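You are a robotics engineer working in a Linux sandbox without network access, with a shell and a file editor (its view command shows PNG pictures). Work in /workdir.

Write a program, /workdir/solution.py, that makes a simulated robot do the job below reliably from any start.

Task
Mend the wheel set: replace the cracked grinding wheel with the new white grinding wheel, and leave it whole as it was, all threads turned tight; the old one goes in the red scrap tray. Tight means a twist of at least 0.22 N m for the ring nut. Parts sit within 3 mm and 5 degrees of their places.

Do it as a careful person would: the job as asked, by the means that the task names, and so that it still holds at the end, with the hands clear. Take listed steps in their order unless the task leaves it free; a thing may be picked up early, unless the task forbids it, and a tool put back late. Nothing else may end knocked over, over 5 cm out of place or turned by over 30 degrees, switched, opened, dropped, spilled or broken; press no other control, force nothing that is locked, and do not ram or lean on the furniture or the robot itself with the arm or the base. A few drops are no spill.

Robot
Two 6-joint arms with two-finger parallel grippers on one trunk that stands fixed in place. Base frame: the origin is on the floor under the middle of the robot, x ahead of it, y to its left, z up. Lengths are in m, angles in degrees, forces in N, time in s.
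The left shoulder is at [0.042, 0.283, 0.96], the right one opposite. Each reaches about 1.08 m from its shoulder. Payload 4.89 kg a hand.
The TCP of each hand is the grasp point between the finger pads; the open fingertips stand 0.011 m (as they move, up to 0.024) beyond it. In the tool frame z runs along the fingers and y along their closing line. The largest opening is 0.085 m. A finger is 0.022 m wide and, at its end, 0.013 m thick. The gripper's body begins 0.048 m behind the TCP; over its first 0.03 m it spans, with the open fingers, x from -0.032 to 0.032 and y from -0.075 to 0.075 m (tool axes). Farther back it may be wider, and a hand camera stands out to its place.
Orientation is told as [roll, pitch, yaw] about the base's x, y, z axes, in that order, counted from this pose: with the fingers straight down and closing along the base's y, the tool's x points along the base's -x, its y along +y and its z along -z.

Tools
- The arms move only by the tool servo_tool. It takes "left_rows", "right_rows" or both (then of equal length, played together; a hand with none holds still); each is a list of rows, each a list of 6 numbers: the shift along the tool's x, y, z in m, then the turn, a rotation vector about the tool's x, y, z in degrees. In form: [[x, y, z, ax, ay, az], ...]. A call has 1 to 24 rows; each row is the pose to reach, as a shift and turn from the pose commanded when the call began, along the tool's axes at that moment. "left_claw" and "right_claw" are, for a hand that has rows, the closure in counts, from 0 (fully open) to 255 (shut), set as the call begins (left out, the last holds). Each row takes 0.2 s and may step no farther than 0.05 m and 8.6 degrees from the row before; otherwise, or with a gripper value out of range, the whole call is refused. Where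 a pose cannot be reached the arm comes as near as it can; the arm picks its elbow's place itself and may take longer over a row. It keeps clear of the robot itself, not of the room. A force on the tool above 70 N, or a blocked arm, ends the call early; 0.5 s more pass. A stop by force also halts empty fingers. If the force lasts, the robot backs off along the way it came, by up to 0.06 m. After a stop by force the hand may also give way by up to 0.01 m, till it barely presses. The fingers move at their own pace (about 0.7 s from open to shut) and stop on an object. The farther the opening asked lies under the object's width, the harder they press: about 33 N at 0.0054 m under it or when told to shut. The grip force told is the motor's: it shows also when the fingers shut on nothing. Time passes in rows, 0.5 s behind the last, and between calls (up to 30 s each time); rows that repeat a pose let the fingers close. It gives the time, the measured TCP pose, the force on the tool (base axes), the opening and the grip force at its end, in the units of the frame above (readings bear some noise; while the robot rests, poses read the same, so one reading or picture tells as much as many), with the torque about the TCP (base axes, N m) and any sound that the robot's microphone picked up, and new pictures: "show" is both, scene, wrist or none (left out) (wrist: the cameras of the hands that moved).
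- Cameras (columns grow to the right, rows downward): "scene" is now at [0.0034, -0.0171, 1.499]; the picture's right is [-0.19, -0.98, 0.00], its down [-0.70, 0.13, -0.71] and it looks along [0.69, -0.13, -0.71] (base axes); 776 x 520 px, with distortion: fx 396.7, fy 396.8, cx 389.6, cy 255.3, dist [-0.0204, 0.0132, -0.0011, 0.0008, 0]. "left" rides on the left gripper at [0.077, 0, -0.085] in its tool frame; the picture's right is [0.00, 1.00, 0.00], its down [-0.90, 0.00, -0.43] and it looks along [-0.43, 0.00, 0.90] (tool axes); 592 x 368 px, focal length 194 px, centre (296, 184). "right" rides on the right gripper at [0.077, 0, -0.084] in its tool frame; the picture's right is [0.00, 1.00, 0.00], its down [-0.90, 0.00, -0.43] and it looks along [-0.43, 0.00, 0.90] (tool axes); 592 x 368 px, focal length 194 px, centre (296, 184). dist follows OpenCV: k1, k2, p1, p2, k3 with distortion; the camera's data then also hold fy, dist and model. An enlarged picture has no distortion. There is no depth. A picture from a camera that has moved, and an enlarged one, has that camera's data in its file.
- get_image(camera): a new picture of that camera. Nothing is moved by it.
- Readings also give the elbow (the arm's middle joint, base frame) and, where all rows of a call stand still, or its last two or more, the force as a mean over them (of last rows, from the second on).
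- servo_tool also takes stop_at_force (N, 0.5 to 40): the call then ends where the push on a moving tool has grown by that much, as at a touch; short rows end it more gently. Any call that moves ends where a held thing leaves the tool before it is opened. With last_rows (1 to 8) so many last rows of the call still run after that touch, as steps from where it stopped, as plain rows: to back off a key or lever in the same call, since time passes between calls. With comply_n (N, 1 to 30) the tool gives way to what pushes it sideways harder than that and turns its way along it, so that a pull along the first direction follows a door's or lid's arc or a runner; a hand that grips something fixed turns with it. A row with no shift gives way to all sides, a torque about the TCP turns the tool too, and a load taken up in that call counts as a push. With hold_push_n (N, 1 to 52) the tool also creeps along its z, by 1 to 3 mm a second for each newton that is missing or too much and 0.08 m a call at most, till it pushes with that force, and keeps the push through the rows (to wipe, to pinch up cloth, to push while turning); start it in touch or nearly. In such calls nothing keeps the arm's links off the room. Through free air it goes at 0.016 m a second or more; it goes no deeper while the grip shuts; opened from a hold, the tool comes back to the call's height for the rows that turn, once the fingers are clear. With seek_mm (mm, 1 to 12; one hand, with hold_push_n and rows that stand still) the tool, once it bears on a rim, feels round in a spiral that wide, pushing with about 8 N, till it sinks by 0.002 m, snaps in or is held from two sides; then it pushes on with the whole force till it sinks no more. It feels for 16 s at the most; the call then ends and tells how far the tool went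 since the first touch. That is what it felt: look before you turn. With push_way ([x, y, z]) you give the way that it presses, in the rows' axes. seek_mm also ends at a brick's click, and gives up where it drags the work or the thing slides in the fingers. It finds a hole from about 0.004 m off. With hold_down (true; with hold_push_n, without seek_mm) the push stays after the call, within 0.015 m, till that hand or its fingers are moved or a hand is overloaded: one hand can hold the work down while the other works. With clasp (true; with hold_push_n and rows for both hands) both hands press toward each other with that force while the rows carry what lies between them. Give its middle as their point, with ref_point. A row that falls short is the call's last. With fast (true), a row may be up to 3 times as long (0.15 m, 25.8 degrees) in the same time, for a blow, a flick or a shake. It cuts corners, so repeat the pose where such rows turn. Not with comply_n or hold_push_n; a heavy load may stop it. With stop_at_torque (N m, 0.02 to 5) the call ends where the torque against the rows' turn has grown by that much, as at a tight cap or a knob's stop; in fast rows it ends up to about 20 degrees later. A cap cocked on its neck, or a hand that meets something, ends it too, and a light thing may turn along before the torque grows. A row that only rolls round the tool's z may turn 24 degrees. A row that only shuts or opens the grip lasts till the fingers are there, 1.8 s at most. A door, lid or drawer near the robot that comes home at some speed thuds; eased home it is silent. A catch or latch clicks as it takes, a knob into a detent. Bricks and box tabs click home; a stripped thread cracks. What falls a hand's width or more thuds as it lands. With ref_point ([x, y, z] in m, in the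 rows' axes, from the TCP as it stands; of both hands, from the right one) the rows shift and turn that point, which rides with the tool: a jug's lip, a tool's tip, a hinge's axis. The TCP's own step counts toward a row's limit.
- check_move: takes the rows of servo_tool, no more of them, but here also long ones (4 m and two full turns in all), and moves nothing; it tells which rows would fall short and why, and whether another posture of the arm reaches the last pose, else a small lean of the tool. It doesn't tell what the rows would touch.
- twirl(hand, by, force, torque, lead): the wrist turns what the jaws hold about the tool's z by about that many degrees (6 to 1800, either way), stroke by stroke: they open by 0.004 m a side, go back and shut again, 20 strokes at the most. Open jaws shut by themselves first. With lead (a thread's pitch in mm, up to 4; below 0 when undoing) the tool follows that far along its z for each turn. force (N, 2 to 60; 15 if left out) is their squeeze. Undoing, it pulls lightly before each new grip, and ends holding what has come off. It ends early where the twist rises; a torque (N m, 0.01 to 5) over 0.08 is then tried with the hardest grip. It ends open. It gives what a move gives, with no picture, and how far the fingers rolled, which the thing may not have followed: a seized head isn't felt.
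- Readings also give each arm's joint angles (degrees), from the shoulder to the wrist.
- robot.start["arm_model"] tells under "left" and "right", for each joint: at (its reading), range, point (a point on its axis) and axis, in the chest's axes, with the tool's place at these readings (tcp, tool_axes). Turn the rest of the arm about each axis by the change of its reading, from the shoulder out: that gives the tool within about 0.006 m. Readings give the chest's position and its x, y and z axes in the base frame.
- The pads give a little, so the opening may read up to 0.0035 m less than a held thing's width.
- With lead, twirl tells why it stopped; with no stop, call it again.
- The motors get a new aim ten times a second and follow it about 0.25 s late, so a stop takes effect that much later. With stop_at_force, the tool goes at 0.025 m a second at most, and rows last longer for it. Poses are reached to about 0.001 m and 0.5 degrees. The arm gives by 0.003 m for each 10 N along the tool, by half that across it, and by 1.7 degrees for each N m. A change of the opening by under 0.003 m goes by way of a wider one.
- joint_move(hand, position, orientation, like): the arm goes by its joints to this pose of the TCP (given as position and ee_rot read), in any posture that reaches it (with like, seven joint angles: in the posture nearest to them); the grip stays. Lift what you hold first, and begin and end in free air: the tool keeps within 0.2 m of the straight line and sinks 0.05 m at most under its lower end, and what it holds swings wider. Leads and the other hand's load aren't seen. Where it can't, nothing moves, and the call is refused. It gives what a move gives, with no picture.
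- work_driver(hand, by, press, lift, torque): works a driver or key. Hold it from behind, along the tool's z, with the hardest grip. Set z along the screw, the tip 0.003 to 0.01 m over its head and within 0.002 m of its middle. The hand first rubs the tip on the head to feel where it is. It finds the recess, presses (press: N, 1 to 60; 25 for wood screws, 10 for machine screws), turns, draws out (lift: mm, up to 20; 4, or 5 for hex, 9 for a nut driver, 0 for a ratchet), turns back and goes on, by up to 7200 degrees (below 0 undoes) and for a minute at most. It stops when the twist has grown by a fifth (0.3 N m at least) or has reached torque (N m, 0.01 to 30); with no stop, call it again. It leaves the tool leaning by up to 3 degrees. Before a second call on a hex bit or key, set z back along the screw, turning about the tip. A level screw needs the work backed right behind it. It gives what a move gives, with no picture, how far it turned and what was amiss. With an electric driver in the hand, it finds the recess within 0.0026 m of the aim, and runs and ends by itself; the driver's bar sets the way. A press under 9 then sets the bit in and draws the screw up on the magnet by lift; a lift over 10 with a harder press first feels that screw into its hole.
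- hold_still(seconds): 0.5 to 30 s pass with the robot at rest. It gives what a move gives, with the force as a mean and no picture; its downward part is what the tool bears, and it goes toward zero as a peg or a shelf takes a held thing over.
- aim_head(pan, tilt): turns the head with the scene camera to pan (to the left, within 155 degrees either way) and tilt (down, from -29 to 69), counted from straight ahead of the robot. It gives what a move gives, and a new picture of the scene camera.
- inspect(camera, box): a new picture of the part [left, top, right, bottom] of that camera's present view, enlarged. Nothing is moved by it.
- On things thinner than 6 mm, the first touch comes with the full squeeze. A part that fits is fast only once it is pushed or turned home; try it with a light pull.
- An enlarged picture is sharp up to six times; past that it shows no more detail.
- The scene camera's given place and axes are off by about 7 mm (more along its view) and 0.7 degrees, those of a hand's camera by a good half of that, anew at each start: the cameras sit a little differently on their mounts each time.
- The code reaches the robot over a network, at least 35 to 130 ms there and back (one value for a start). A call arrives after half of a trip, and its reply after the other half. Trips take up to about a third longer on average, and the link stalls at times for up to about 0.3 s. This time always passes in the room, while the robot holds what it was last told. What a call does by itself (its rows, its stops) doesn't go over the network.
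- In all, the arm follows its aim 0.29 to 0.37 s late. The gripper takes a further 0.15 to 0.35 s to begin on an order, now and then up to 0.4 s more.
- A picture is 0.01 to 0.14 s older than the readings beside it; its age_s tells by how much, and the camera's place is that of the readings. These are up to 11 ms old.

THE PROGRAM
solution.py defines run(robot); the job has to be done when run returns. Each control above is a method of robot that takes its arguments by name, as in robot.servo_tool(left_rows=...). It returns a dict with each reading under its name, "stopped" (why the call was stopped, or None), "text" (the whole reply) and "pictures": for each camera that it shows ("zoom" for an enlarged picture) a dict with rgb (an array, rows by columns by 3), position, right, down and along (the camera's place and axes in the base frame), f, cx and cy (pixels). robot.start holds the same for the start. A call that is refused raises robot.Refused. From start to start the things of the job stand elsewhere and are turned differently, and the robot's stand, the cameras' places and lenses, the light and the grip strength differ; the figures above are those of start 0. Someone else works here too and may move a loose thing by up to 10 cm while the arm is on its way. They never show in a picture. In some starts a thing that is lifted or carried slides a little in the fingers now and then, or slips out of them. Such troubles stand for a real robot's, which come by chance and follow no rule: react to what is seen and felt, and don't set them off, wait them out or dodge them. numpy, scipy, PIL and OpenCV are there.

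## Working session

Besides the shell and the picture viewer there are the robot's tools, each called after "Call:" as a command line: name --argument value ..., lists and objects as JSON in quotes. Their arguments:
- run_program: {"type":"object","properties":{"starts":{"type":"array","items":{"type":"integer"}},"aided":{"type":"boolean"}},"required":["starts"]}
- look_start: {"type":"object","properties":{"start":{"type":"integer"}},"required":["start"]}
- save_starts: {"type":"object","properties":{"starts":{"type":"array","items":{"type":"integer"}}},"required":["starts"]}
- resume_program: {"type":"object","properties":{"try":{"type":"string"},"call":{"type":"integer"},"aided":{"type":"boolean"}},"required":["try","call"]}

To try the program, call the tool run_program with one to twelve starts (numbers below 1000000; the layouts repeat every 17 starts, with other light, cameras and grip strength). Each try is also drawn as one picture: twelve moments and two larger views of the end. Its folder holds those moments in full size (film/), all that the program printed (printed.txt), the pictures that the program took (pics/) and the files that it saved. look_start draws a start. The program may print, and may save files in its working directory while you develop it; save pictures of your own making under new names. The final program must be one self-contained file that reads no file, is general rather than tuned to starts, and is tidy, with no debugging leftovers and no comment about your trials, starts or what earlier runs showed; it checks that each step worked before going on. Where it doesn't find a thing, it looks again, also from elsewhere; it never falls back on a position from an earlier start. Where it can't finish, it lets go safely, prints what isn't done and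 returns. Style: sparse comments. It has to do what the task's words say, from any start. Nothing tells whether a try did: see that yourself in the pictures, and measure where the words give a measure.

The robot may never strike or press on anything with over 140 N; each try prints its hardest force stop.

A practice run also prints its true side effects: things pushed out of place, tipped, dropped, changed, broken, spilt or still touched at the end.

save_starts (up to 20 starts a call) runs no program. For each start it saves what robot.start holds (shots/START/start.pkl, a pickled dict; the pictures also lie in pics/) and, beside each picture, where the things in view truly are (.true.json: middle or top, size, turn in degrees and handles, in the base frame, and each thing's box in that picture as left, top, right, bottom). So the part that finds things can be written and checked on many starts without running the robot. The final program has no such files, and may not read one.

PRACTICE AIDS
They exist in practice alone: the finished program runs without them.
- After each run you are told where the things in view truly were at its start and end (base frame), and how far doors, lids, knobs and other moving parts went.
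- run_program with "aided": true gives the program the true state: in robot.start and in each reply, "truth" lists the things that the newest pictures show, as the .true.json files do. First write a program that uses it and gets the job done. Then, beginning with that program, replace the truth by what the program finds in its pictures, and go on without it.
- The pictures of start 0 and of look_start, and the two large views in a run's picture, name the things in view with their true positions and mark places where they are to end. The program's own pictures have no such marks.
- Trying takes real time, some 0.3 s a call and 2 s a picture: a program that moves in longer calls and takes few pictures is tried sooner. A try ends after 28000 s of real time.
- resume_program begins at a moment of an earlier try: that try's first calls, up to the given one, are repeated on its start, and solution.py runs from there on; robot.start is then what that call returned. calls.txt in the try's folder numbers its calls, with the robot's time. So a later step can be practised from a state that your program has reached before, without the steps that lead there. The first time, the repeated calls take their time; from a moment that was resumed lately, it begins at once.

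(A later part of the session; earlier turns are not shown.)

Call:
run_program --starts '[3,6]' --aided true

```text
start 3: the program ran to its end; ended at 102 s after 49 calls; force stops 0; side effects: none; picture: runs/014_start3/film.png
truly, at the start (base frame, m): wheel hub middle [0.868, -0.07, 0.791], turned -90.0 degrees; white grinding wheel middle [0.868, -0.31, 0.767], turned -90.0 degrees; wheel flange middle [0.868, -0.07, 0.793], turned -90.0 degrees; spacer ring middle [0.868, -0.07, 0.805], turned -90.0 degrees; ring nut middle [0.868, -0.07, 0.819], turned -90.0 degrees; cracked grinding wheel middle [0.868, -0.07, 0.779], turned -90.0 degrees; wheel scrap top [0.868, 0.19, 0.724], turned -90.0 degrees; red scrap tray middle [0.868, 0.19, 0.735], turned -90.0 degrees
truly, at the end (base frame, m): wheel hub middle [0.868, -0.07, 0.791], turned -90.0 degrees; white grinding wheel middle [0.881, -0.251, 0.755], turned -102.0 degrees; wheel flange middle [0.868, -0.07, 0.793], turned -90.0 degrees; spacer ring middle [0.868, -0.07, 0.805], turned -90.0 degrees; ring nut middle [0.868, -0.07, 0.819], turned -90.0 degrees; cracked grinding wheel middle [0.868, -0.07, 0.779], turned -90.0 degrees; leaflet middle [1.17, -0.124, 0.853], turned -89.0 degrees; red scrap tray middle [0.868, 0.19, 0.735], turned -90.0 degrees
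 g 1.9 w 0.0610 
to [ 0.868 -0.31   0.85 ] 25.5 gap 0.1696 l z 0.8525 F [-18.  23.  -4.] g 6.7 w 0.0613 r z 0.8667 F [ 17. -23.  -1.] g 2.8 w 0.0612 
      T None white grinding wheel [0.869, -0.312, 0.848] -91.0 3
to [ 0.868 -0.07   0.85 ] 30.1 gap 0.1694 l z 0.8553 F [-4. 21. -3.] g 6.6 w 0.0613 r z 0.8629 F [  3. -21.  -3.] g 4.4 w 0.0619 
      T None white grinding wheel [0.868, -0.07, 0.848] -120.0 0
to [ 0.868 -0.31   0.85 ] 34.7 gap 0.1696 l z 0.8541 F [-13.  18.  -3.] g 6.9 w 0.0619 r z 0.8673 F [ 14. -19.  -1.] g 5.0 w 0.0619 
      T None white grinding wheel [0.871, -0.311, 0.85] -91.0 3
to [ 0.868 -0.31   0.772] 38.7 gap 0.1692 l z 0.7760 F [-16.  22.  -4.] g 7.4 w 0.0619 r z 0.7917 F [ 16. -22.  -1.] g 5.0 w 0.0619 
      T None white grinding wheel [0.87, -0.311, 0.773] -91.0 4
to [ 0.868 -0.31   0.767] 40.3 gap 0.1694 l z 0.7735 F [-16.  20.  -2.] g 7.5 w 0.0619 r z 0.7859 F [ 16. -20.  -1.] g 5.2 w 0.0619 
      T None white grinding wheel [0.869, -0.312, 0.769] -91.0 2
open 42.6 gap 0.1715 l z 0.7758 F [0. 0. 0.] g 0.1 w 0.0594 r z 0.7815 F [-0.  0. -0.] g 0.1 w 0.0597 stopped in row 8 (left hand): the held thing left the tool; the commanded pose is now the measured one
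open 44.9 gap 0.1953 l z 0.7747 F [ 1. -1.  1.] g 0.0 w 0.0594 r z 0.7830 F [ 0.  0. -1.] g 0.0 w 0.0602 
      T None white grinding wheel [0.867, -0.309, 0.767] -90.0 0
beside 60.5 gap 0.1879 l z 0.7764 F [-0.  0.  0.] g 0.1 w 0.0594 r z 0.7830 F [ 0. -0. -0.] g 0.1 w 0.0603 
clasp squeeze 62.5 gap 0.1742 l z 0.7761 F [-0. -0. -0.] g 0.1 w 0.0594 r z 0.7829 F [-0. -0. -0.] g 0.1 w 0.0603 
clasp 65.6 gap 0.1701 l z 0.7744 F [-14.  19.   0.] g 5.4 w 0.0616 r z 0.7858 F [ 13. -18.  -0.] g 1.9 w 0.0614 
, tilt: [-6.0, 43.1]
to [ 0.867 -0.309  0.85 ] 69.6 gap 0.1696 l z 0.8545 F [-15.  21.  -3.] g 5.4 w 0.0613 r z 0.8673 F [ 15. -21.  -1.] g 3.0 w 0.0614 
      T None white grinding wheel [0.868, -0.31, 0.849] -89.0 2
to [ 0.868 -0.07   0.85 ] 71.3 gap 0.1703 l z 0.8560 F [-0. -2.  0.] g 0.1 w 0.0592 r z 0.8648 F [-0. -2. -0.] g 0.0 w 0.0603 stopped in row 5 (left hand): the held thing left the tool; the commanded pose is now the measured one
      T None white grinding wheel [0.871, -0.266, 0.769] -99.0 31
open 97.7 gap 0.1964 l z 0.8588 F [0. 0. 0.] g 0.0 w 0.0592 r z 0.8665 F [1. 0. 0.] g 0.0 w 0.0607 
open 98.7 gap 0.1960 l z 0.8591 F [-0.  0.  0.] g 0.0 w 0.0592 r z 0.8665 F [ 0. -0.  0.] g 0.0 w 0.0607 
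      T None white grinding wheel [0.881, -0.251, 0.755] -102.0 22

start 6: the program ran to its end; ended at 93 s after 48 calls; force stops 0; side effects: none; picture: runs/014_start6/film.png
truly, at the start (base frame, m): wheel hub middle [0.768, 0.08, 0.791], turned -90.0 degrees; white grinding wheel middle [0.768, -0.16, 0.767], turned -90.0 degrees; wheel flange middle [0.768, 0.08, 0.793], turned -90.0 degrees; spacer ring middle [0.768, 0.08, 0.805], turned -90.0 degrees; ring nut middle [0.768, 0.08, 0.819], turned -90.0 degrees; cracked grinding wheel middle [0.768, 0.08, 0.779], turned -90.0 degrees; wheel scrap top [0.768, 0.34, 0.724], turned -90.0 degrees; red scrap tray middle [0.768, 0.34, 0.735], turned -90.0 degrees
truly, at the end (base frame, m): wheel hub middle [0.768, 0.08, 0.791], turned -90.0 degrees; white grinding wheel middle [0.767, -0.07, 0.749], turned -102.0 degrees; wheel flange middle [0.768, 0.08, 0.793], turned -90.0 degrees; spacer ring middle [0.768, 0.08, 0.805], turned -90.0 degrees; ring nut middle [0.768, 0.08, 0.819], turned -90.0 degrees; cracked grinding wheel middle [0.768, 0.08, 0.779], turned -90.0 degrees; wheel scrap top [0.768, 0.34, 0.724], turned -90.0 degrees; leaflet middle [1.057, 0.025, 0.853], turned -83.0 degrees; red scrap tray middle [0.768, 0.34, 0.735], turned -90.0 degrees
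0.7741 F [-15.  23.   1.] g 7.4 w 0.0623 r z 0.7852 F [ 14. -21.  -0.] g 1.8 w 0.0607 
to [ 0.768 -0.16   0.85 ] 25.1 gap 0.1699 l z 0.8552 F [-12.  21.  -3.] g 5.8 w 0.0610 r z 0.8656 F [ 13. -21.  -2.] g 1.8 w 0.0607 
      T None white grinding wheel [0.769, -0.161, 0.848] -90.0 1
to [0.768 0.08  0.85 ] 29.6 gap 0.1698 l z 0.8554 F [ 2. 23. -3.] g 5.1 w 0.0616 r z 0.8647 F [ -2. -22.   0.] g 3.4 w 0.0615 
      T None white grinding wheel [0.771, 0.079, 0.848] -120.0 1
to [ 0.768 -0.16   0.85 ] 34.0 gap 0.1696 l z 0.8522 F [-14.  22.  -3.] g 7.4 w 0.0619 r z 0.8662 F [ 14. -23.   0.] g 4.4 w 0.0615 
      T None white grinding wheel [0.77, -0.163, 0.848] -90.0 2
to [ 0.768 -0.16   0.772] 37.9 gap 0.1695 l z 0.7751 F [-13.  22.  -4.] g 7.1 w 0.0619 r z 0.7890 F [ 13. -21.   0.] g 4.4 w 0.0615 
      T None white grinding wheel [0.768, -0.161, 0.771] -90.0 2
to [ 0.768 -0.16   0.767] 39.3 gap 0.1696 l z 0.7741 F [-14.  22.   2.] g 7.7 w 0.0625 r z 0.7849 F [ 13. -22.   0.] g 4.0 w 0.0615 
      T None white grinding wheel [0.769, -0.161, 0.768] -90.0 1
open 41.6 gap 0.1717 l z 0.7738 F [0. 1. 0.] g 0.3 w 0.0595 r z 0.7822 F [ 1. -0. -1.] g 0.0 w 0.0602 stopped in row 8 (left hand): the held thing left the tool; the commanded pose is now the measured one
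open 43.7 gap 0.1946 l z 0.7744 F [-0. -0.  0.] g 0.0 w 0.0595 r z 0.7827 F [ 0. -0. -0.] g 0.1 w 0.0602 
      T None white grinding wheel [0.768, -0.159, 0.767] -89.0 0
beside 58.1 gap 0.1870 l z 0.7755 F [ 0. -0. -0.] g 0.0 w 0.0595 r z 0.7837 F [ 0. -0.  0.] g 0.0 w 0.0603 
clasp squeeze 60.1 gap 0.1722 l z 0.7743 F [ 0. -1.  0.] g 0.1 w 0.0595 r z 0.7834 F [ 1. -1. -0.] g 0.4 w 0.0603 
clasp 63.0 gap 0.1704 l z 0.7736 F [-12.  19.   0.] g 5.1 w 0.0617 r z 0.7842 F [ 12. -19.  -1.] g 1.2 w 0.0609 
, tilt: [8.6, 44.4]
to [ 0.768 -0.159  0.85 ] 67.0 gap 0.1703 l z 0.8544 F [-14.  21.  -3.] g 4.7 w 0.0611 r z 0.8668 F [ 13. -20.  -2.] g 1.8 w 0.0609 
      T None white grinding wheel [0.769, -0.16, 0.849] -90.0 1
to [0.768 0.08  0.85 ] 69.1 gap 0.1702 l z 0.8562 F [0. 0. 0.] g 0.0 w 0.0594 r z 0.8652 F [ 0.  0. -1.] g 0.2 w 0.0604 stopped in row 8 (left hand): the held thing left the tool; the commanded pose is now the measured one
      T None white grinding wheel [0.767, -0.07, 0.749] -102.0 17
open 89.7 gap 0.1951 l z 0.8577 F [ 0. -0. -1.] g 0.0 w 0.0594 r z 0.8653 F [-0. -0.  0.] g 0.0 w 0.0604 
open 90.7 gap 0.1951 l z 0.8577 F [-0.  0. -0.] g 0.0 w 0.0594 r z 0.8652 F [-0. -0. -0.] g 0.1 w 0.0604
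```

```bash
cd /workdir; for s in 3 6; do head -16 runs/014_start$s/printed.txt | cut -c1-260; echo; done
```

```text
beside 18.8 gap 0.1870 l z 0.7746 F [0. 0. 0.] g 0.0 w 0.0604 r z 0.7844 F [-0. -0.  1.] g 0.1 w 0.0604 
pos squeeze 21.4 gap 0.1699 l z 0.7741 F [-14.  21.   0.] g 6.3 w 0.0613 r z 0.7850 F [ 14. -20.  -1.] g 1.9 w 0.0610 
to [ 0.868 -0.31   0.85 ] 25.5 gap 0.1696 l z 0.8525 F [-18.  23.  -4.] g 6.7 w 0.0613 r z 0.8667 F [ 17. -23.  -1.] g 2.8 w 0.0612 
      T None white grinding wheel [0.869, -0.312, 0.848] -91.0 3
to [ 0.868 -0.07   0.85 ] 30.1 gap 0.1694 l z 0.8553 F [-4. 21. -3.] g 6.6 w 0.0613 r z 0.8629 F [  3. -21.  -3.] g 4.4 w 0.0619 
      T None white grinding wheel [0.868, -0.07, 0.848] -120.0 0
to [ 0.868 -0.31   0.85 ] 34.7 gap 0.1696 l z 0.8541 F [-13.  18.  -3.] g 6.9 w 0.0619 r z 0.8673 F [ 14. -19.  -1.] g 5.0 w 0.0619 
      T None white grinding wheel [0.871, -0.311, 0.85] -91.0 3
to [ 0.868 -0.31   0.772] 38.7 gap 0.1692 l z 0.7760 F [-16.  22.  -4.] g 7.4 w 0.0619 r z 0.7917 F [ 16. -22.  -1.] g 5.0 w 0.0619 
      T None white grinding wheel [0.87, -0.311, 0.773] -91.0 4
to [ 0.868 -0.31   0.767] 40.3 gap 0.1694 l z 0.7735 F [-16.  20.  -2.] g 7.5 w 0.0619 r z 0.7859 F [ 16. -20.  -1.] g 5.2 w 0.0619 
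      T None white grinding wheel [0.869, -0.312, 0.769] -91.0 2
open 42.6 gap 0.1715 l z 0.7758 F [0. 0. 0.] g 0.1 w 0.0594 r z 0.7815 F [-0.  0. -0.] g 0.1 w 0.0597 stopped in row 8 (left hand): the held thing left the tool; the commanded pose is now the measured one
open 44.9 gap 0.1953 l z 0.7747 F [ 1. -1.  1.] g 0.0 w 0.0594 r z 0.7830 F [ 0.  0. -1.] g 0.0 w 0.0602 
      T None white grinding wheel [0.867, -0.309, 0.767] -90.0 0
beside 60.5 gap 0.1879 l z 0.7764 F [-0.  0.  0.] g 0.1 w 0.0594 r z 0.7830 F [ 0. -0. -0.] g 0.1 w 0.0603 

beside 18.0 gap 0.1866 l z 0.7751 F [-0. -0. -0.] g 0.1 w 0.0602 r z 0.7836 F [ 0.  0. -0.] g 0.1 w 0.0604 
pos squeeze 21.2 gap 0.1696 l z 0.7741 F [-15.  23.   1.] g 7.4 w 0.0623 r z 0.7852 F [ 14. -21.  -0.] g 1.8 w 0.0607 
to [ 0.768 -0.16   0.85 ] 25.1 gap 0.1699 l z 0.8552 F [-12.  21.  -3.] g 5.8 w 0.0610 r z 0.8656 F [ 13. -21.  -2.] g 1.8 w 0.0607 
      T None white grinding wheel [0.769, -0.161, 0.848] -90.0 1
to [0.768 0.08  0.85 ] 29.6 gap 0.1698 l z 0.8554 F [ 2. 23. -3.] g 5.1 w 0.0616 r z 0.8647 F [ -2. -22.   0.] g 3.4 w 0.0615 
      T None white grinding wheel [0.771, 0.079, 0.848] -120.0 1
to [ 0.768 -0.16   0.85 ] 34.0 gap 0.1696 l z 0.8522 F [-14.  22.  -3.] g 7.4 w 0.0619 r z 0.8662 F [ 14. -23.   0.] g 4.4 w 0.0615 
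      T None white grinding wheel [0.77, -0.163, 0.848] -90.0 2
to [ 0.768 -0.16   0.772] 37.9 gap 0.1695 l z 0.7751 F [-13.  22.  -4.] g 7.1 w 0.0619 r z 0.7890 F [ 13. -21.   0.] g 4.4 w 0.0615 
      T None white grinding wheel [0.768, -0.161, 0.771] -90.0 2
to [ 0.768 -0.16   0.767] 39.3 gap 0.1696 l z 0.7741 F [-14.  22.   2.] g 7.7 w 0.0625 r z 0.7849 F [ 13. -22.   0.] g 4.0 w 0.0615 
      T None white grinding wheel [0.769, -0.161, 0.768] -90.0 1
open 41.6 gap 0.1717 l z 0.7738 F [0. 1. 0.] g 0.3 w 0.0595 r z 0.7822 F [ 1. -0. -1.] g 0.0 w 0.0602 stopped in row 8 (left hand): the held thing left the tool; the commanded pose is now the measured one
open 43.7 gap 0.1946 l z 0.7744 F [-0. -0.  0.] g 0.0 w 0.0595 r z 0.7827 F [ 0. -0. -0.] g 0.1 w 0.0602 
      T None white grinding wheel [0.768, -0.159, 0.767] -89.0 0
beside 58.1 gap 0.1870 l z 0.7755 F [ 0. -0. -0.] g 0.0 w 0.0595 r z 0.7837 F [ 0. -0.  0.] g 0.0 w 0.0603 
```

```bash
cd /workdir; ls -la . dev runs; cat dev/motion.py
```

```text
.:
total 40
drwxr-xr-x  7 agent agent 4096 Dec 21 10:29 .
drwxr-xr-x 22 root  root  4096 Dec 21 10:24 ..
drwxr-xr-x  2 agent agent 4096 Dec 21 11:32 dev
drwxr-xr-x  2 agent agent 4096 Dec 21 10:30 pics
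drwxr-xr-x 18 agent agent 4096 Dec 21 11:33 runs
drwxr-xr-x 19 agent agent 4096 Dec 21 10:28 shots
-rw-r--r--  1 agent agent 9514 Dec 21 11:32 solution.py
drwxr-xr-x  3 agent agent 4096 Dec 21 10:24 start0

dev:
total 48
drwxr-xr-x 2 agent agent 4096 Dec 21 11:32 .
drwxr-xr-x 7 agent agent 4096 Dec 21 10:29 ..
-rw-r--r-- 1 agent agent 9228 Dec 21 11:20 aided1.py
-rw-r--r-- 1 agent agent 4375 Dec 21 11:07 base.py
-rw-r--r-- 1 agent agent 1830 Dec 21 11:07 kin.py
-rw-r--r-- 1 agent agent  528 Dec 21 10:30 mont.py
-rw-r--r-- 1 agent agent 5531 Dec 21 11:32 motion.py
-rw-r--r-- 1 agent agent 1923 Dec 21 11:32 t_head.py

runs:
total 72
drwxr-xr-x 18 agent agent 4096 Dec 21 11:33 .
drwxr-xr-x  7 agent agent 4096 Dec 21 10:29 ..
drwxr-xr-x  4 agent agent 4096 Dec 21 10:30 002_start4
drwxr-xr-x  4 agent agent 4096 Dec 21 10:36 003_start4
drwxr-xr-x  4 agent agent 4096 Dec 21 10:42 004_start4
drwxr-xr-x  4 agent agent 4096 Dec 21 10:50 005_start4
drwxr-xr-x  4 agent agent 4096 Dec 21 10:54 006_start4
drwxr-xr-x  4 agent agent 4096 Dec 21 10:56 007_start4
drwxr-xr-x  4 agent agent 4096 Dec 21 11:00 008_start4
drwxr-xr-x  4 agent agent 4096 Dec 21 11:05 009_start4
drwxr-xr-x  4 agent agent 4096 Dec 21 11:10 010_start4
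drwxr-xr-x  4 agent agent 4096 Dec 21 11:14 011_start4
drwxr-xr-x  4 agent agent 4096 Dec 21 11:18 012_start4
drwxr-xr-x  4 agent agent 4096 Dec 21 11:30 013_start13
drwxr-xr-x  4 agent agent 4096 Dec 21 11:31 013_start3
drwxr-xr-x  4 agent agent 4096 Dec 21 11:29 013_start6
drwxr-xr-x  4 agent agent 4096 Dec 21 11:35 014_start3
drwxr-xr-x  4 agent agent 4096 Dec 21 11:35 014_start6
import numpy as np
import cv2
from scipy.optimize import least_squares
from scipy.spatial.transform import Rotation

UP = np.array([0.0, 0.0, 1.0])
HANDS = ('left', 'right')
TOOL_DOWN = np.diag([-1.0, 1.0, -1.0])


def turn(vector):
    return Rotation.from_rotvec(vector, degrees=True).as_matrix()


def turn_of(matrix):
    return Rotation.from_matrix(matrix).as_rotvec(degrees=True)


def down(yaw=0.0):
    return turn(UP * yaw) @ TOOL_DOWN


def yaw_of(axes):
    return float(np.degrees(np.arctan2(-axes[0, 1], axes[1, 1])))


def heading(degrees):
    return np.array([np.cos(np.radians(degrees)), np.sin(np.radians(degrees)), 0.0])


def at(xy, z):
    return np.array([xy[0], xy[1], z], float)


def tip_reach(opening):
    """How far the fingertips stand beyond the TCP."""
    return np.sqrt(0.05705 ** 2 - (opening / 2 - 0.005) ** 2) - 0.032


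def counts(opening):
    return int(np.clip(round(255 * (1 - opening / 0.085)), 0, 255))


class Arms:
    """Moves in base-frame poses (position, axes) and keeps track of what was commanded."""

    def __init__(self, robot):
        self.robot = robot
        self.last = robot.start
        self.aim = {hand: self.pose(hand) for hand in HANDS}

    def call(self, name, **args):
        reply = getattr(self.robot, name)(**args)
        if 'left_position' in reply:
            self.last = reply
        return reply

    def pose(self, hand):
        axes = Rotation.from_euler('xyz', self.last[hand + '_ee_rot'], degrees=True).as_matrix()
        return np.array(self.last[hand + '_position'], float), axes @ TOOL_DOWN

    def force(self, hand):
        return np.array(self.last.get(hand + '_mean force', self.last[hand + '_contact_force']), float)

    def opening(self, hand):
        return self.last[hand + '_grip_width']

    def play(self, paths, claws=None, **options):
        """Runs lists of poses, one for each hand. Returns why it stopped early, or None."""
        for first in range(0, len(next(iter(paths.values()))), 24):
            parts = {hand: path[first:first + 24] for hand, path in paths.items()}
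            args = {hand + '_claw': claw for hand, claw in (claws or {}).items() if claw is not None}
            for hand, part in parts.items():
                origin, axes = self.aim[hand]
                args[hand + '_rows'] = [np.r_[axes.T @ (p - origin), turn_of(axes.T @ a)].tolist() for p, a in part]
            stopped = self.call('servo_tool', **args, **options)['stopped']
            for hand, part in parts.items():
                self.aim[hand] = self._aim_after_stop(hand, part, stopped) if stopped else part[-1]
            if stopped:
                return stopped
        return None

    def _aim_after_stop(self, hand, path, stopped):
        position, axes = self.pose(hand)
        origin = self.aim[hand][0]
        way = path[-1][0] - origin
        if "row's line" in stopped and np.linalg.norm(way) > 1e-4:
            position = origin + way * ((position - origin) @ way) / (way @ way)
            if np.linalg.norm(turn_of(self.aim[hand][1].T @ path[-1][1])) < 0.5:
                axes = path[-1][1]
        return position, axes

    def move(self, goals, claws=None, step=0.04, step_turn=8.0, rest=0, **options):
        """Straight moves of one or both hands, then `rest` rows of standing still."""
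        ways = {hand: (p - self.aim[hand][0], turn_of(self.aim[hand][1].T @ a)) for hand, (p, a) in goals.items()}
        rows = max(max(np.linalg.norm(shift) / step, np.linalg.norm(spin) / step_turn) for shift, spin in ways.values())
        rows = max(1, int(np.ceil(rows - 1e-6)))
        shares = [k / rows for k in range(1, rows + 1)] + [1.0] * rest
        paths = {hand: [(self.aim[hand][0] + shift * s, self.aim[hand][1] @ turn(spin * s)) for s in shares]
                 for hand, (shift, spin) in ways.items()}
        return self.play(paths, claws, **options)

    def go(self, hand, position, axes=None, claw=None, **options):
        axes = self.aim[hand][1] if axes is None else axes
        return self.move({hand: (np.array(position, float), axes)}, {hand: claw}, **options)

    def settle(self, goals, claws=None, within=0.0006, **options):
        """Goes to poses in free air and takes out what the servo leaves over."""
        stopped = self.move(goals, claws, rest=2, **options)
        for _ in range(3):
            now = {hand: self.pose(hand) for hand in goals}
            off = [hand for hand, (p, a) in goals.items()
                   if np.linalg.norm(now[hand][0] - p) > within or np.linalg.norm(turn_of(now[hand][1].T @ a)) > 0.3]
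            if stopped or not off:
                break
            self.aim.update({hand: now[hand] for hand in off})
            stopped = self.move({hand: goals[hand] for hand in off}, rest=2)
        return stopped

    def roll(self, hand, by, sink=0.0, step_turn=20.0, rest=0, **options):
        """Turns about the tool's z (clockwise seen from above when it points down)."""
        rows = max(1, int(np.ceil(abs(by) / step_turn)))
        shares = [k / rows for k in range(1, rows + 1)] + [1.0] * rest
        position, axes = self.aim[hand]
        stopped = self.call('servo_tool', **{hand + '_rows': [[0, 0, sink * s, 0, 0, by * s] for s in shares]},
                            **options)['stopped']
        self.aim[hand] = self.pose(hand) if stopped else (position + axes[:, 2] * sink, axes @ turn(UP * by))
        return stopped

    def claw(self, hand, claw):
        return self.play({hand: [self.aim[hand]]}, {hand: claw})
```

```bash
cd /workdir; cat dev/aided1.py; cat dev/t_head.py; cat solution.py | tail -120
```

```text
import pickle
PITCH = 0.002
RINGS = {'ring nut': (0.050, 0.015), 'spacer ring': (0.044, 0.011), 'wheel flange': (0.054, 0.013)}
def clasp_pose(c, az, beta, w, r):
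    u = heading(az); b = np.radians(beta)
    z = -u * np.sin(b) - UP * np.cos(b); x = -u * np.cos(b) + UP * np.sin(b)
    return c + u * np.sqrt(r * r - w * w / 4) - z * tip_reach(w) - x * 0.011, np.c_[x, np.cross(z, x), z]
class Job:
    def __init__(s, robot):
        s.r = robot; s.a = Arms(robot); s.T = {}; s.shots = []; s.upd(robot.start)
    def upd(s, o):
        for t in o.get('truth', []):
            if 'centre' not in t: continue
            old = s.T.get(t['name'])
            if old is None or np.linalg.norm(np.array(old['centre']) - t['centre']) > 0.0015 or abs(old['tilt'] - t['tilt']) > 1:
                if old is not None: print('      T', o.get('time_s'), t['name'], t['centre'], t['yaw'], t['tilt'])
            s.T[t['name']] = t
    def shot(s, cam, tag, box=None):
        o = s.r.inspect(camera=cam, box=box) if box else s.r.get_image(camera=cam)
        s.upd(o); p = dict(o['pictures']['zoom' if box else cam]); p['jpg'] = cv2.imencode('.png', p.pop('rgb')[..., ::-1])[1]
        s.shots.append(dict(tag=tag, cam=cam, pic=p, truth={k: dict(v) for k, v in s.T.items()}, pose={h: s.a.pose(h) for h in HANDS}, opening={h: s.a.opening(h) for h in HANDS}))
    def P(s, n): return np.array(s.T[n]['centre'])
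    def show(s, h, tag, st=None):
        o = s.a.last
        print(tag, h[0], o['time_s'], 'p', o[h + '_position'], 'r', o[h + '_ee_rot'], 'F', s.a.force(h).round(1).tolist(), 'T', o[h + '_wrist_torque'], 'w', o[h + '_grip_width'], 'g', o[h + '_grasp_force'], (st or '')[:70], ' '.join(l for l in o['text'].split('\n') if 'sound' in l or 'hear' in l))
    def home(s, hands=HANDS):
        s.a.move({h: (np.array([0.55, s.hub[1] + (0.40 if h == 'left' else -0.40), 1.0]), down()) for h in hands}, {h: 0 for h in hands})
    def unscrew(s):
        a, h = s.a, s.h
        z = 0.8125 + tip_reach(0.05)
        a.settle(h, at(s.hub, z), down(), claw=counts(0.068))
        a.roll(h, 120)
        for k in range(9):
            a.settle(h, at(s.hub, z), down(-120), within=0.0008)
            a.claw(h, 255)
            st = a.roll(h, -240, -PITCH * 240 / 360, rest=2); z += PITCH * 240 / 360
            if st or k == 0: s.show(h, 'stroke %d' % k, st)
            if k >= 4:
                z0 = a.pose(h)[0][2]; p = a.aim[h][0]
                st = a.go(h, p + UP * 0.003, rest=3); s.show(h, 'pull %d rise %.4f' % (k, a.pose(h)[0][2] - z0), st)
                if a.pose(h)[0][2] - z0 > 0.0015: break
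                a.go(h, p)
            a.claw(h, counts(0.064)); a.roll(h, 240)
        st = a.go(h, at(s.hub, 0.855), step=0.005); s.show(h, 'nut off', st)
        st = a.roll(h, 120, step_turn=12, rest=1); s.shot(h, 'held ring nut'); 
    def park(s, n, spot):
        a, h = s.a, s.h; w = RINGS[n][0]
        st = a.go(h, at(spot, 0.855), down(), step=0.03) or a.go(h, at(spot, 0.728 + tip_reach(w)), step=0.03, rest=2); s.show(h, 'over spot', st)
        st = a.go(h, at(spot, 0.716 + tip_reach(w)), step=0.002, stop_at_force=3); s.show(h, 'parked', st)
        a.claw(h, counts(w + 0.02)); a.go(h, at(spot, 0.79), rest=1); s.shot(h, 'parked ' + n); a.go(h, at(spot, 0.87))
    def take_off(s, n, zb):
        a, h = s.a, s.h; w = RINGS[n][0]
        a.go(h, at(s.hub, 0.87), down(), claw=counts(w + 0.02), rest=1); s.shot(h, 'on hub ' + n)
        a.settle(h, at(s.hub, zb + 0.002 + tip_reach(w))); a.claw(h, 255); s.show(h, 'gripped ' + n)
        st = a.go(h, at(s.hub, 0.855), step=0.005, rest=2); s.show(h, 'lifted', st); s.shot(h, 'held ' + n)
    def put_on(s, n, zb):
        a, h = s.a, s.h; w = RINGS[n][0]
        for k in range(4):
            p = s.P(n); a.go(h, at(p, 0.87), down(), claw=counts(w + 0.025)); a.go(h, at(p, 0.79), rest=1); s.shot(h, 'fetch ' + n)
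            if np.linalg.norm((s.P(n) - p)[:2]) > 0.01: continue
            p = s.P(n); a.settle(h, at(p, s.T[n]['foot_top_z'][0] + 0.002 + tip_reach(w))); s.shot(h, 'around ' + n)
            if np.linalg.norm((s.P(n) - p)[:2]) > 0.002: a.go(h, at(p, 0.87)); continue
            a.claw(h, 255); s.show(h, 'gripped ' + n)
            st = a.go(h, at(p, 0.855), step=0.02) or a.settle(h, at(s.hub, 0.852), step=0.03); s.show(h, 'over hub', st); s.shot(h, 'over hub ' + n)
            if a.opening(h) < w - 0.005: s.shot('scene', 'lost'); continue
            off = s.P(n) - a.pose(h)[0]; print('  in hand', off.round(4), s.T[n]['tilt'])
            break
        st = a.go(h, at(s.hub, zb - 0.003 + tip_reach(w)), step=0.003, stop_at_force=4 if n == 'ring nut' else 10); s.show(h, 'set', st)
        if n != 'ring nut':
            a.claw(h, counts(w + 0.02)); a.go(h, at(s.hub, 0.87), rest=1); s.shot(h, 'seated ' + n)
    def screw(s):
        a, h = s.a, s.h
        a.go(h, a.aim[h][0] - UP * 0.0015, rest=2); s.show(h, 'press')
        by = 120
        for k in range(9):
            st = a.roll(h, by, PITCH * by / 360, step_turn=12, rest=2, stop_at_torque=0.15); s.show(h, 'screw %d' % k, st)
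            if st: break
            z = a.pose(h)[0][2]; p = a.aim[h][0]
            if k < 2:
                a.go(h, at(p, z + 0.002), rest=3); s.show(h, 'pull rise %.4f' % (a.pose(h)[0][2] - z)); a.go(h, p)
            a.claw(h, counts(0.064)); a.roll(h, -240); a.settle(h, at(s.hub, z), down(120), within=0.0008); a.claw(h, 255); by = 240
            if k == 0: a.go(h, a.aim[h][0] - UP * 0.001)
        s.shot(h, 'snug'); print(s.T['ring nut'])
        for i in range(8):
            a.roll(h, 2.0, rest=3); s.show(h, 'more')
            if a.last[h + '_wrist_torque'][2] > 0.7: break
        a.claw(h, counts(0.07)); a.go(h, at(s.hub, 0.87), rest=1); s.shot(h, 'tight'); print(s.T['ring nut'])
    def carry(s, n, far, goal, phi0, phi1):
        a = s.a; w = 0.06
        def T(c, r, phi): return {h: clasp_pose(c, (90 if h == 'left' else -90) + phi, 40 if h == far else 15, w, r) for h in HANDS}
        def sh(tag, st=None):
            for h in HANDS: s.show(h, tag, st)
        for k in range(3):
            c = s.P(n)
            a.move(T(at(c, 0.90), 0.11, phi0), {h: counts(w) for h in HANDS})
            a.move(T(at(c, 0.83), 0.09, phi0), rest=1); s.shot('left', 'above ' + n); s.shot('right', 'above ' + n)
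            if np.linalg.norm(s.P(n) - c) < 0.002: break
        c = c + UP * 0.002
        st = a.move(T(c, 0.085, phi0), step=0.01, rest=2); s.shot(far, 'beside ' + n)
        r = 0.069
        st = a.move(T(c, r, phi0), step=0.003, rest=3); sh('squeeze', st)
        st = a.move(T(at(c, 0.84), r, phi0), step=0.006, rest=3); sh('lift', st); s.shot(far, 'lifted ' + n)
        g = s.P(goal)
        st = a.move(T(at(g, 0.84), r, phi1), step=0.015, rest=3); sh('over', st); s.shot('left', 'over ' + n); s.shot('right', 'over ' + n)
        g = s.P(goal); zg = 0.7795 + 0.002 if goal == 'wheel hub' else 0.7315 + 0.002 + 0.007
        st = a.move(T(at(g, 0.84), r, phi1), step=0.015) or a.move(T(at(g, zg + 0.004), r, phi1), step=0.006, rest=3); sh('low', st)
        st = a.move(T(at(g, zg - 0.001), r, phi1), step=0.002, rest=3); sh('down', st)
        st = a.move(T(at(g, zg - 0.001), 0.081, phi1), step=0.002)
        st = a.move(T(at(g, zg - 0.001), 0.081, phi1), step=0.002, rest=1); sh('open', st)
        a.move(T(at(g, 0.84), 0.083, phi1), step=0.02, rest=1); s.shot(far, 'left ' + n)
        a.move(T(at(g, 0.90), 0.11, phi1))
    def run(s):
        a = s.a; s.hub = s.P('wheel hub')[:2]; h = s.h = 'left' if s.hub[1] > 0 else 'right'; o = 'left' if h == 'right' else 'right'
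        s.home(); s.shot('scene', 'ready')
        for g in (o, h):
            back = (np.array([0.06, 0.42 if g == 'left' else -0.42]) - s.hub); back /= np.linalg.norm(back)
            for yaw, d, z in ((0, 0.07, 0.91), (-90, 0.06, 0.88), (0, 0.06, 0.88), (90, 0.06, 0.88)):
                a.go(g, at(s.hub + back * d, z), down(yaw), rest=2); s.shot(g, 'calib')
            a.go(g, a.aim[g][0], down())
            if g == o: s.home([g])
        a.settle(h, at(s.hub, 0.835 + tip_reach(0.04)), down(), claw=counts(0.04))
        st = a.go(h, at(s.hub, 0.818 + tip_reach(0.04)), step=0.002, stop_at_force=3); s.show(h, 'touch tip %.4f' % (a.pose(h)[0][2] - tip_reach(0.04)), st)
        a.go(h, at(s.hub, 0.86)); a.claw(h, counts(0.068))
        side = 1 if h == 'left' else -1
        spots = {n: s.hub + [-0.16, side * dy] for n, dy in zip(RINGS, (0.12, 0.0, -0.12))}
        s.unscrew(); s.park('ring nut', spots['ring nut'])
        for n, zb in (('spacer ring', 0.8), ('wheel flange', 0.787)):
            s.take_off(n, zb); s.park(n, spots[n])
        s.home(); s.shot('scene', 'stripped')
        s.carry('cracked grinding wheel', 'right', 'red scrap tray', 0, -30)
        s.home(); s.shot('scene', 'bare')
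        s.carry('white grinding wheel', 'left', 'wheel hub', 30, 0)
        s.home(); s.shot('scene', 'wheel on')
        for n, zb in (('wheel flange', 0.787), ('spacer ring', 0.8), ('ring nut', 0.817)): s.put_on(n, zb)
        s.screw(); a.go(h, a.aim[h][0], down()); s.home(); s.shot('scene', 'end')
def run(robot):
    j = Job(robot)
    try: j.run()
    finally: pickle.dump(j.shots, open('shots.pkl', 'wb'))

import pickle
PITCH = 0.002
RINGS = {'ring nut': (0.050, 0.015), 'spacer ring': (0.044, 0.011), 'wheel flange': (0.054, 0.013)}
def clasp_pose(c, az, beta, w, r):
    u = heading(az); b = np.radians(beta)
    z = -u * np.sin(b) - UP * np.cos(b); x = -u * np.cos(b) + UP * np.sin(b)
    return c + u * np.sqrt(r * r - w * w / 4) - z * tip_reach(w) - x * 0.011, np.c_[x, np.cross(z, x), z]
class Job:
    def __init__(s, robot):
        s.r = robot; s.a = Arms(robot); s.T = {}; s.shots = []; s.upd(robot.start)
    def upd(s, o):
        for t in o.get('truth', []):
            if 'centre' not in t: continue
            old = s.T.get(t['name'])
            if old is None or np.linalg.norm(np.array(old['centre']) - t['centre']) > 0.0015 or abs(old['tilt'] - t['tilt']) > 1:
                if old is not None: print('      T', o.get('time_s'), t['name'], t['centre'], t['yaw'], t['tilt'])
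            s.T[t['name']] = t
    def shot(s, cam, tag, box=None):
        o = s.r.inspect(camera=cam, box=box) if box else s.r.get_image(camera=cam)
        s.upd(o); p = dict(o['pictures']['zoom' if box else cam]); p['jpg'] = cv2.imencode('.png', p.pop('rgb')[..., ::-1])[1]
        s.shots.append(dict(tag=tag, cam=cam, pic=p, truth={k: dict(v) for k, v in s.T.items()}, pose={h: s.a.pose(h) for h in HANDS}, opening={h: s.a.opening(h) for h in HANDS}))
    def P(s, n): return np.array(s.T[n]['centre'])
    def show(s, h, tag, st=None):
        o = s.a.last
        print(tag, h[0], o['time_s'], 'p', o[h + '_position'], 'r', o[h + '_ee_rot'], 'F', s.a.force(h).round(1).tolist(), 'T', o[h + '_wrist_torque'], 'w', o[h + '_grip_width'], 'g', o[h + '_grasp_force'], (st or '')[:70], ' '.join(l for l in o['text'].split('\n') if 'sound' in l or 'hear' in l))
    def home(s, hands=HANDS):
        s.a.move({h: (np.array([0.55, s.hub[1] + (0.40 if h == 'left' else -0.40), 1.0]), down()) for h in hands}, {h: 0 for h in hands})
        return self.last[hand + '_grip_width']

    def play(self, paths, claws=None, **options):
        """Runs lists of poses, one for each hand. Returns why it stopped early, or None."""
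        for first in range(0, len(next(iter(paths.values()))), 24):
            parts = {hand: path[first:first + 24] for hand, path in paths.items()}
            args = {hand + '_claw': claw for hand, claw in (claws or {}).items() if claw is not None}
            for hand, part in parts.items():
                origin, axes = self.aim[hand]
                args[hand + '_rows'] = [np.r_[axes.T @ (p - origin), turn_of(axes.T @ a)].tolist() for p, a in part]
            stopped = self.call('servo_tool', **args, **options)['stopped']
            for hand, part in parts.items():
                self.aim[hand] = self._aim_after_stop(hand, part, stopped) if stopped else part[-1]
            if stopped:
                return stopped
        return None

    def _aim_after_stop(self, hand, path, stopped):
        position, axes = self.pose(hand)
        origin = self.aim[hand][0]
        way = path[-1][0] - origin
        if "row's line" in stopped and np.linalg.norm(way) > 1e-4:
            position = origin + way * ((position - origin) @ way) / (way @ way)
            if np.linalg.norm(turn_of(self.aim[hand][1].T @ path[-1][1])) < 0.5:
                axes = path[-1][1]
        return position, axes

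    def move(self, goals, claws=None, step=0.04, step_turn=8.0, rest=0, **options):
        """Straight moves of one or both hands, then `rest` rows of standing still."""
        ways = {hand: (p - self.aim[hand][0], turn_of(self.aim[hand][1].T @ a)) for hand, (p, a) in goals.items()}
        rows = max(max(np.linalg.norm(shift) / step, np.linalg.norm(spin) / step_turn) for shift, spin in ways.values())
        rows = max(1, int(np.ceil(rows - 1e-6)))
        shares = [k / rows for k in range(1, rows + 1)] + [1.0] * rest
        paths = {hand: [(self.aim[hand][0] + shift * s, self.aim[hand][1] @ turn(spin * s)) for s in shares]
                 for hand, (shift, spin) in ways.items()}
        return self.play(paths, claws, **options)

    def go(self, hand, position, axes=None, claw=None, **options):
        axes = self.aim[hand][1] if axes is None else axes
        return self.move({hand: (np.array(position, float), axes)}, {hand: claw}, **options)

    def settle(self, goals, claws=None, within=0.0006, **options):
        """Goes to poses in free air and takes out what the servo leaves over."""
        stopped = self.move(goals, claws, rest=2, **options)
        for _ in range(3):
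            now = {hand: self.pose(hand) for hand in goals}
            off = [hand for hand, (p, a) in goals.items()
                   if np.linalg.norm(now[hand][0] - p) > within or np.linalg.norm(turn_of(now[hand][1].T @ a)) > 0.3]
            if stopped or not off:
                break
            self.aim.update({hand: now[hand] for hand in off})
            stopped = self.move({hand: goals[hand] for hand in off}, rest=2)
        return stopped

    def roll(self, hand, by, sink=0.0, step_turn=20.0, rest=0, **options):
        """Turns about the tool's z (clockwise seen from above when it points down)."""
        rows = max(1, int(np.ceil(abs(by) / step_turn)))
        shares = [k / rows for k in range(1, rows + 1)] + [1.0] * rest
        position, axes = self.aim[hand]
        stopped = self.call('servo_tool', **{hand + '_rows': [[0, 0, sink * s, 0, 0, by * s] for s in shares]},
                            **options)['stopped']
        self.aim[hand] = self.pose(hand) if stopped else (position + axes[:, 2] * sink, axes @ turn(UP * by))
        return stopped

    def claw(self, hand, claw):
        return self.play({hand: [self.aim[hand]]}, {hand: claw})

import pickle
PITCH = 0.002
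RINGS = {'ring nut': (0.050, 0.015), 'spacer ring': (0.044, 0.011), 'wheel flange': (0.054, 0.013)}
def clasp_pose(c, az, beta, w, r):
    u = heading(az); b = np.radians(beta)
    z = -u * np.sin(b) - UP * np.cos(b); x = -u * np.cos(b) + UP * np.sin(b)
    return c + u * np.sqrt(r * r - w * w / 4) - z * tip_reach(w) - x * 0.011, np.c_[x, np.cross(z, x), z]
class Job:
    def __init__(s, robot):
        s.r = robot; s.a = Arms(robot); s.T = {}; s.shots = []; s.upd(robot.start)
    def upd(s, o):
        for t in o.get('truth', []):
            if 'centre' not in t: continue
            old = s.T.get(t['name'])
            if old is None or np.linalg.norm(np.array(old['centre']) - t['centre']) > 0.0015 or abs(old['tilt'] - t['tilt']) > 1:
                if old is not None: print('      T', o.get('time_s'), t['name'], t['centre'], t['yaw'], t['tilt'])
            s.T[t['name']] = t
    def shot(s, cam, tag, box=None):
        o = s.r.inspect(camera=cam, box=box) if box else s.r.get_image(camera=cam)
        s.upd(o); p = dict(o['pictures']['zoom' if box else cam]); p['jpg'] = cv2.imencode('.png', p.pop('rgb')[..., ::-1])[1]
        s.shots.append(dict(tag=tag, cam=cam, pic=p, truth={k: dict(v) for k, v in s.T.items()}, pose={h: s.a.pose(h) for h in HANDS}, opening={h: s.a.opening(h) for h in HANDS}))
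    def P(s, n): return np.array(s.T[n]['centre'])
    def show(s, h, tag, st=None):
        o = s.a.last
        print(tag, h[0], o['time_s'], 'p', o[h + '_position'], 'r', o[h + '_ee_rot'], 'F', s.a.force(h).round(1).tolist(), 'T', o[h + '_wrist_torque'], 'w', o[h + '_grip_width'], 'g', o[h + '_grasp_force'], (st or '')[:70], ' '.join(l for l in o['text'].split('\n') if 'sound' in l or 'hear' in l))
    def home(s, hands=HANDS):
        s.a.move({h: (np.array([0.55, s.hub[1] + (0.40 if h == 'left' else -0.40), 1.0]), down()) for h in hands}, {h: 0 for h in hands})
    def run(s):
        a = s.a; s.hub = s.P('wheel hub')[:2]; n = 'white grinding wheel'; w = 0.06; far = 'left'
        s.home(); s.shot('scene', 'ready')
        def T(c, r, phi): return {h: clasp_pose(c, (90 if h == 'left' else -90) + phi, 40 if h == far else 15, w, r) for h in HANDS}
        def sh(tag, st=None):
            o = a.last
            print(tag, o['time_s'], 'gap %.4f' % np.linalg.norm(a.pose('left')[0] - a.pose('right')[0]), *['%s z %.4f F %s g %.1f w %.4f' % (h[0], a.pose(h)[0][2], a.force(h).round(0), o[h + '_grasp_force'], a.opening(h)) for h in HANDS], (st or '')[:200])
        def carry(c0, f0, c1, f1, r, step, **kw):
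            N = int(np.ceil(np.linalg.norm(c1 - c0) / step)) or 1
            L = [T(c0 + (c1 - c0) * k / N, r, f0 + (f1 - f0) * k / N) for k in list(range(1, N + 1)) + [N, N]]
            return a.play({h: [t[h] for t in L] for h in HANDS}, **kw)
        for mode in ('pos', 'clasp'):
            c = s.P(n); c[2] = 0.7675
            a.move(T(at(c, 0.90), 0.11, 30), {h: counts(w) for h in HANDS}); a.settle(T(at(c, 0.80), 0.085, 30)); a.settle(T(c, 0.081, 30), step=0.01); sh('beside')
            r = 0.065 if mode == 'pos' else 0.074
            kw = {} if mode == 'pos' else dict(clasp=True, hold_push_n=25)
            st = a.move(T(c, r, 30), step=0.003, rest=3); sh(mode + ' squeeze', st)
            if kw: st = a.move(T(c, r, 30), rest=10, **kw); sh('clasp', st); print(a.last['text'].split('head pan')[1][:400])
            pts = [(c, 30), (at(c, 0.85), 30), (at(s.hub, 0.85), 0), (at(c, 0.85), 30), (at(c, 0.772), 30), (at(c, 0.767), 30)]
            for (c0, f0), (c1, f1) in zip(pts, pts[1:]):
                st = carry(c0, f0, c1, f1, r, 0.006 if f0 == f1 else 0.015, **kw); sh('to %s' % c1.round(3), st); s.shot('left', 'x')
                if st: break
            a.aim = {h: a.pose(h) for h in HANDS}
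            for i in range(2): st = a.move(T(c1, 0.085, f1), step=0.002); sh('open', st)
            a.move(T(at(c, 0.90), 0.11, 30)); s.shot('left', 'x')
def run(robot): Job(robot).run()
```

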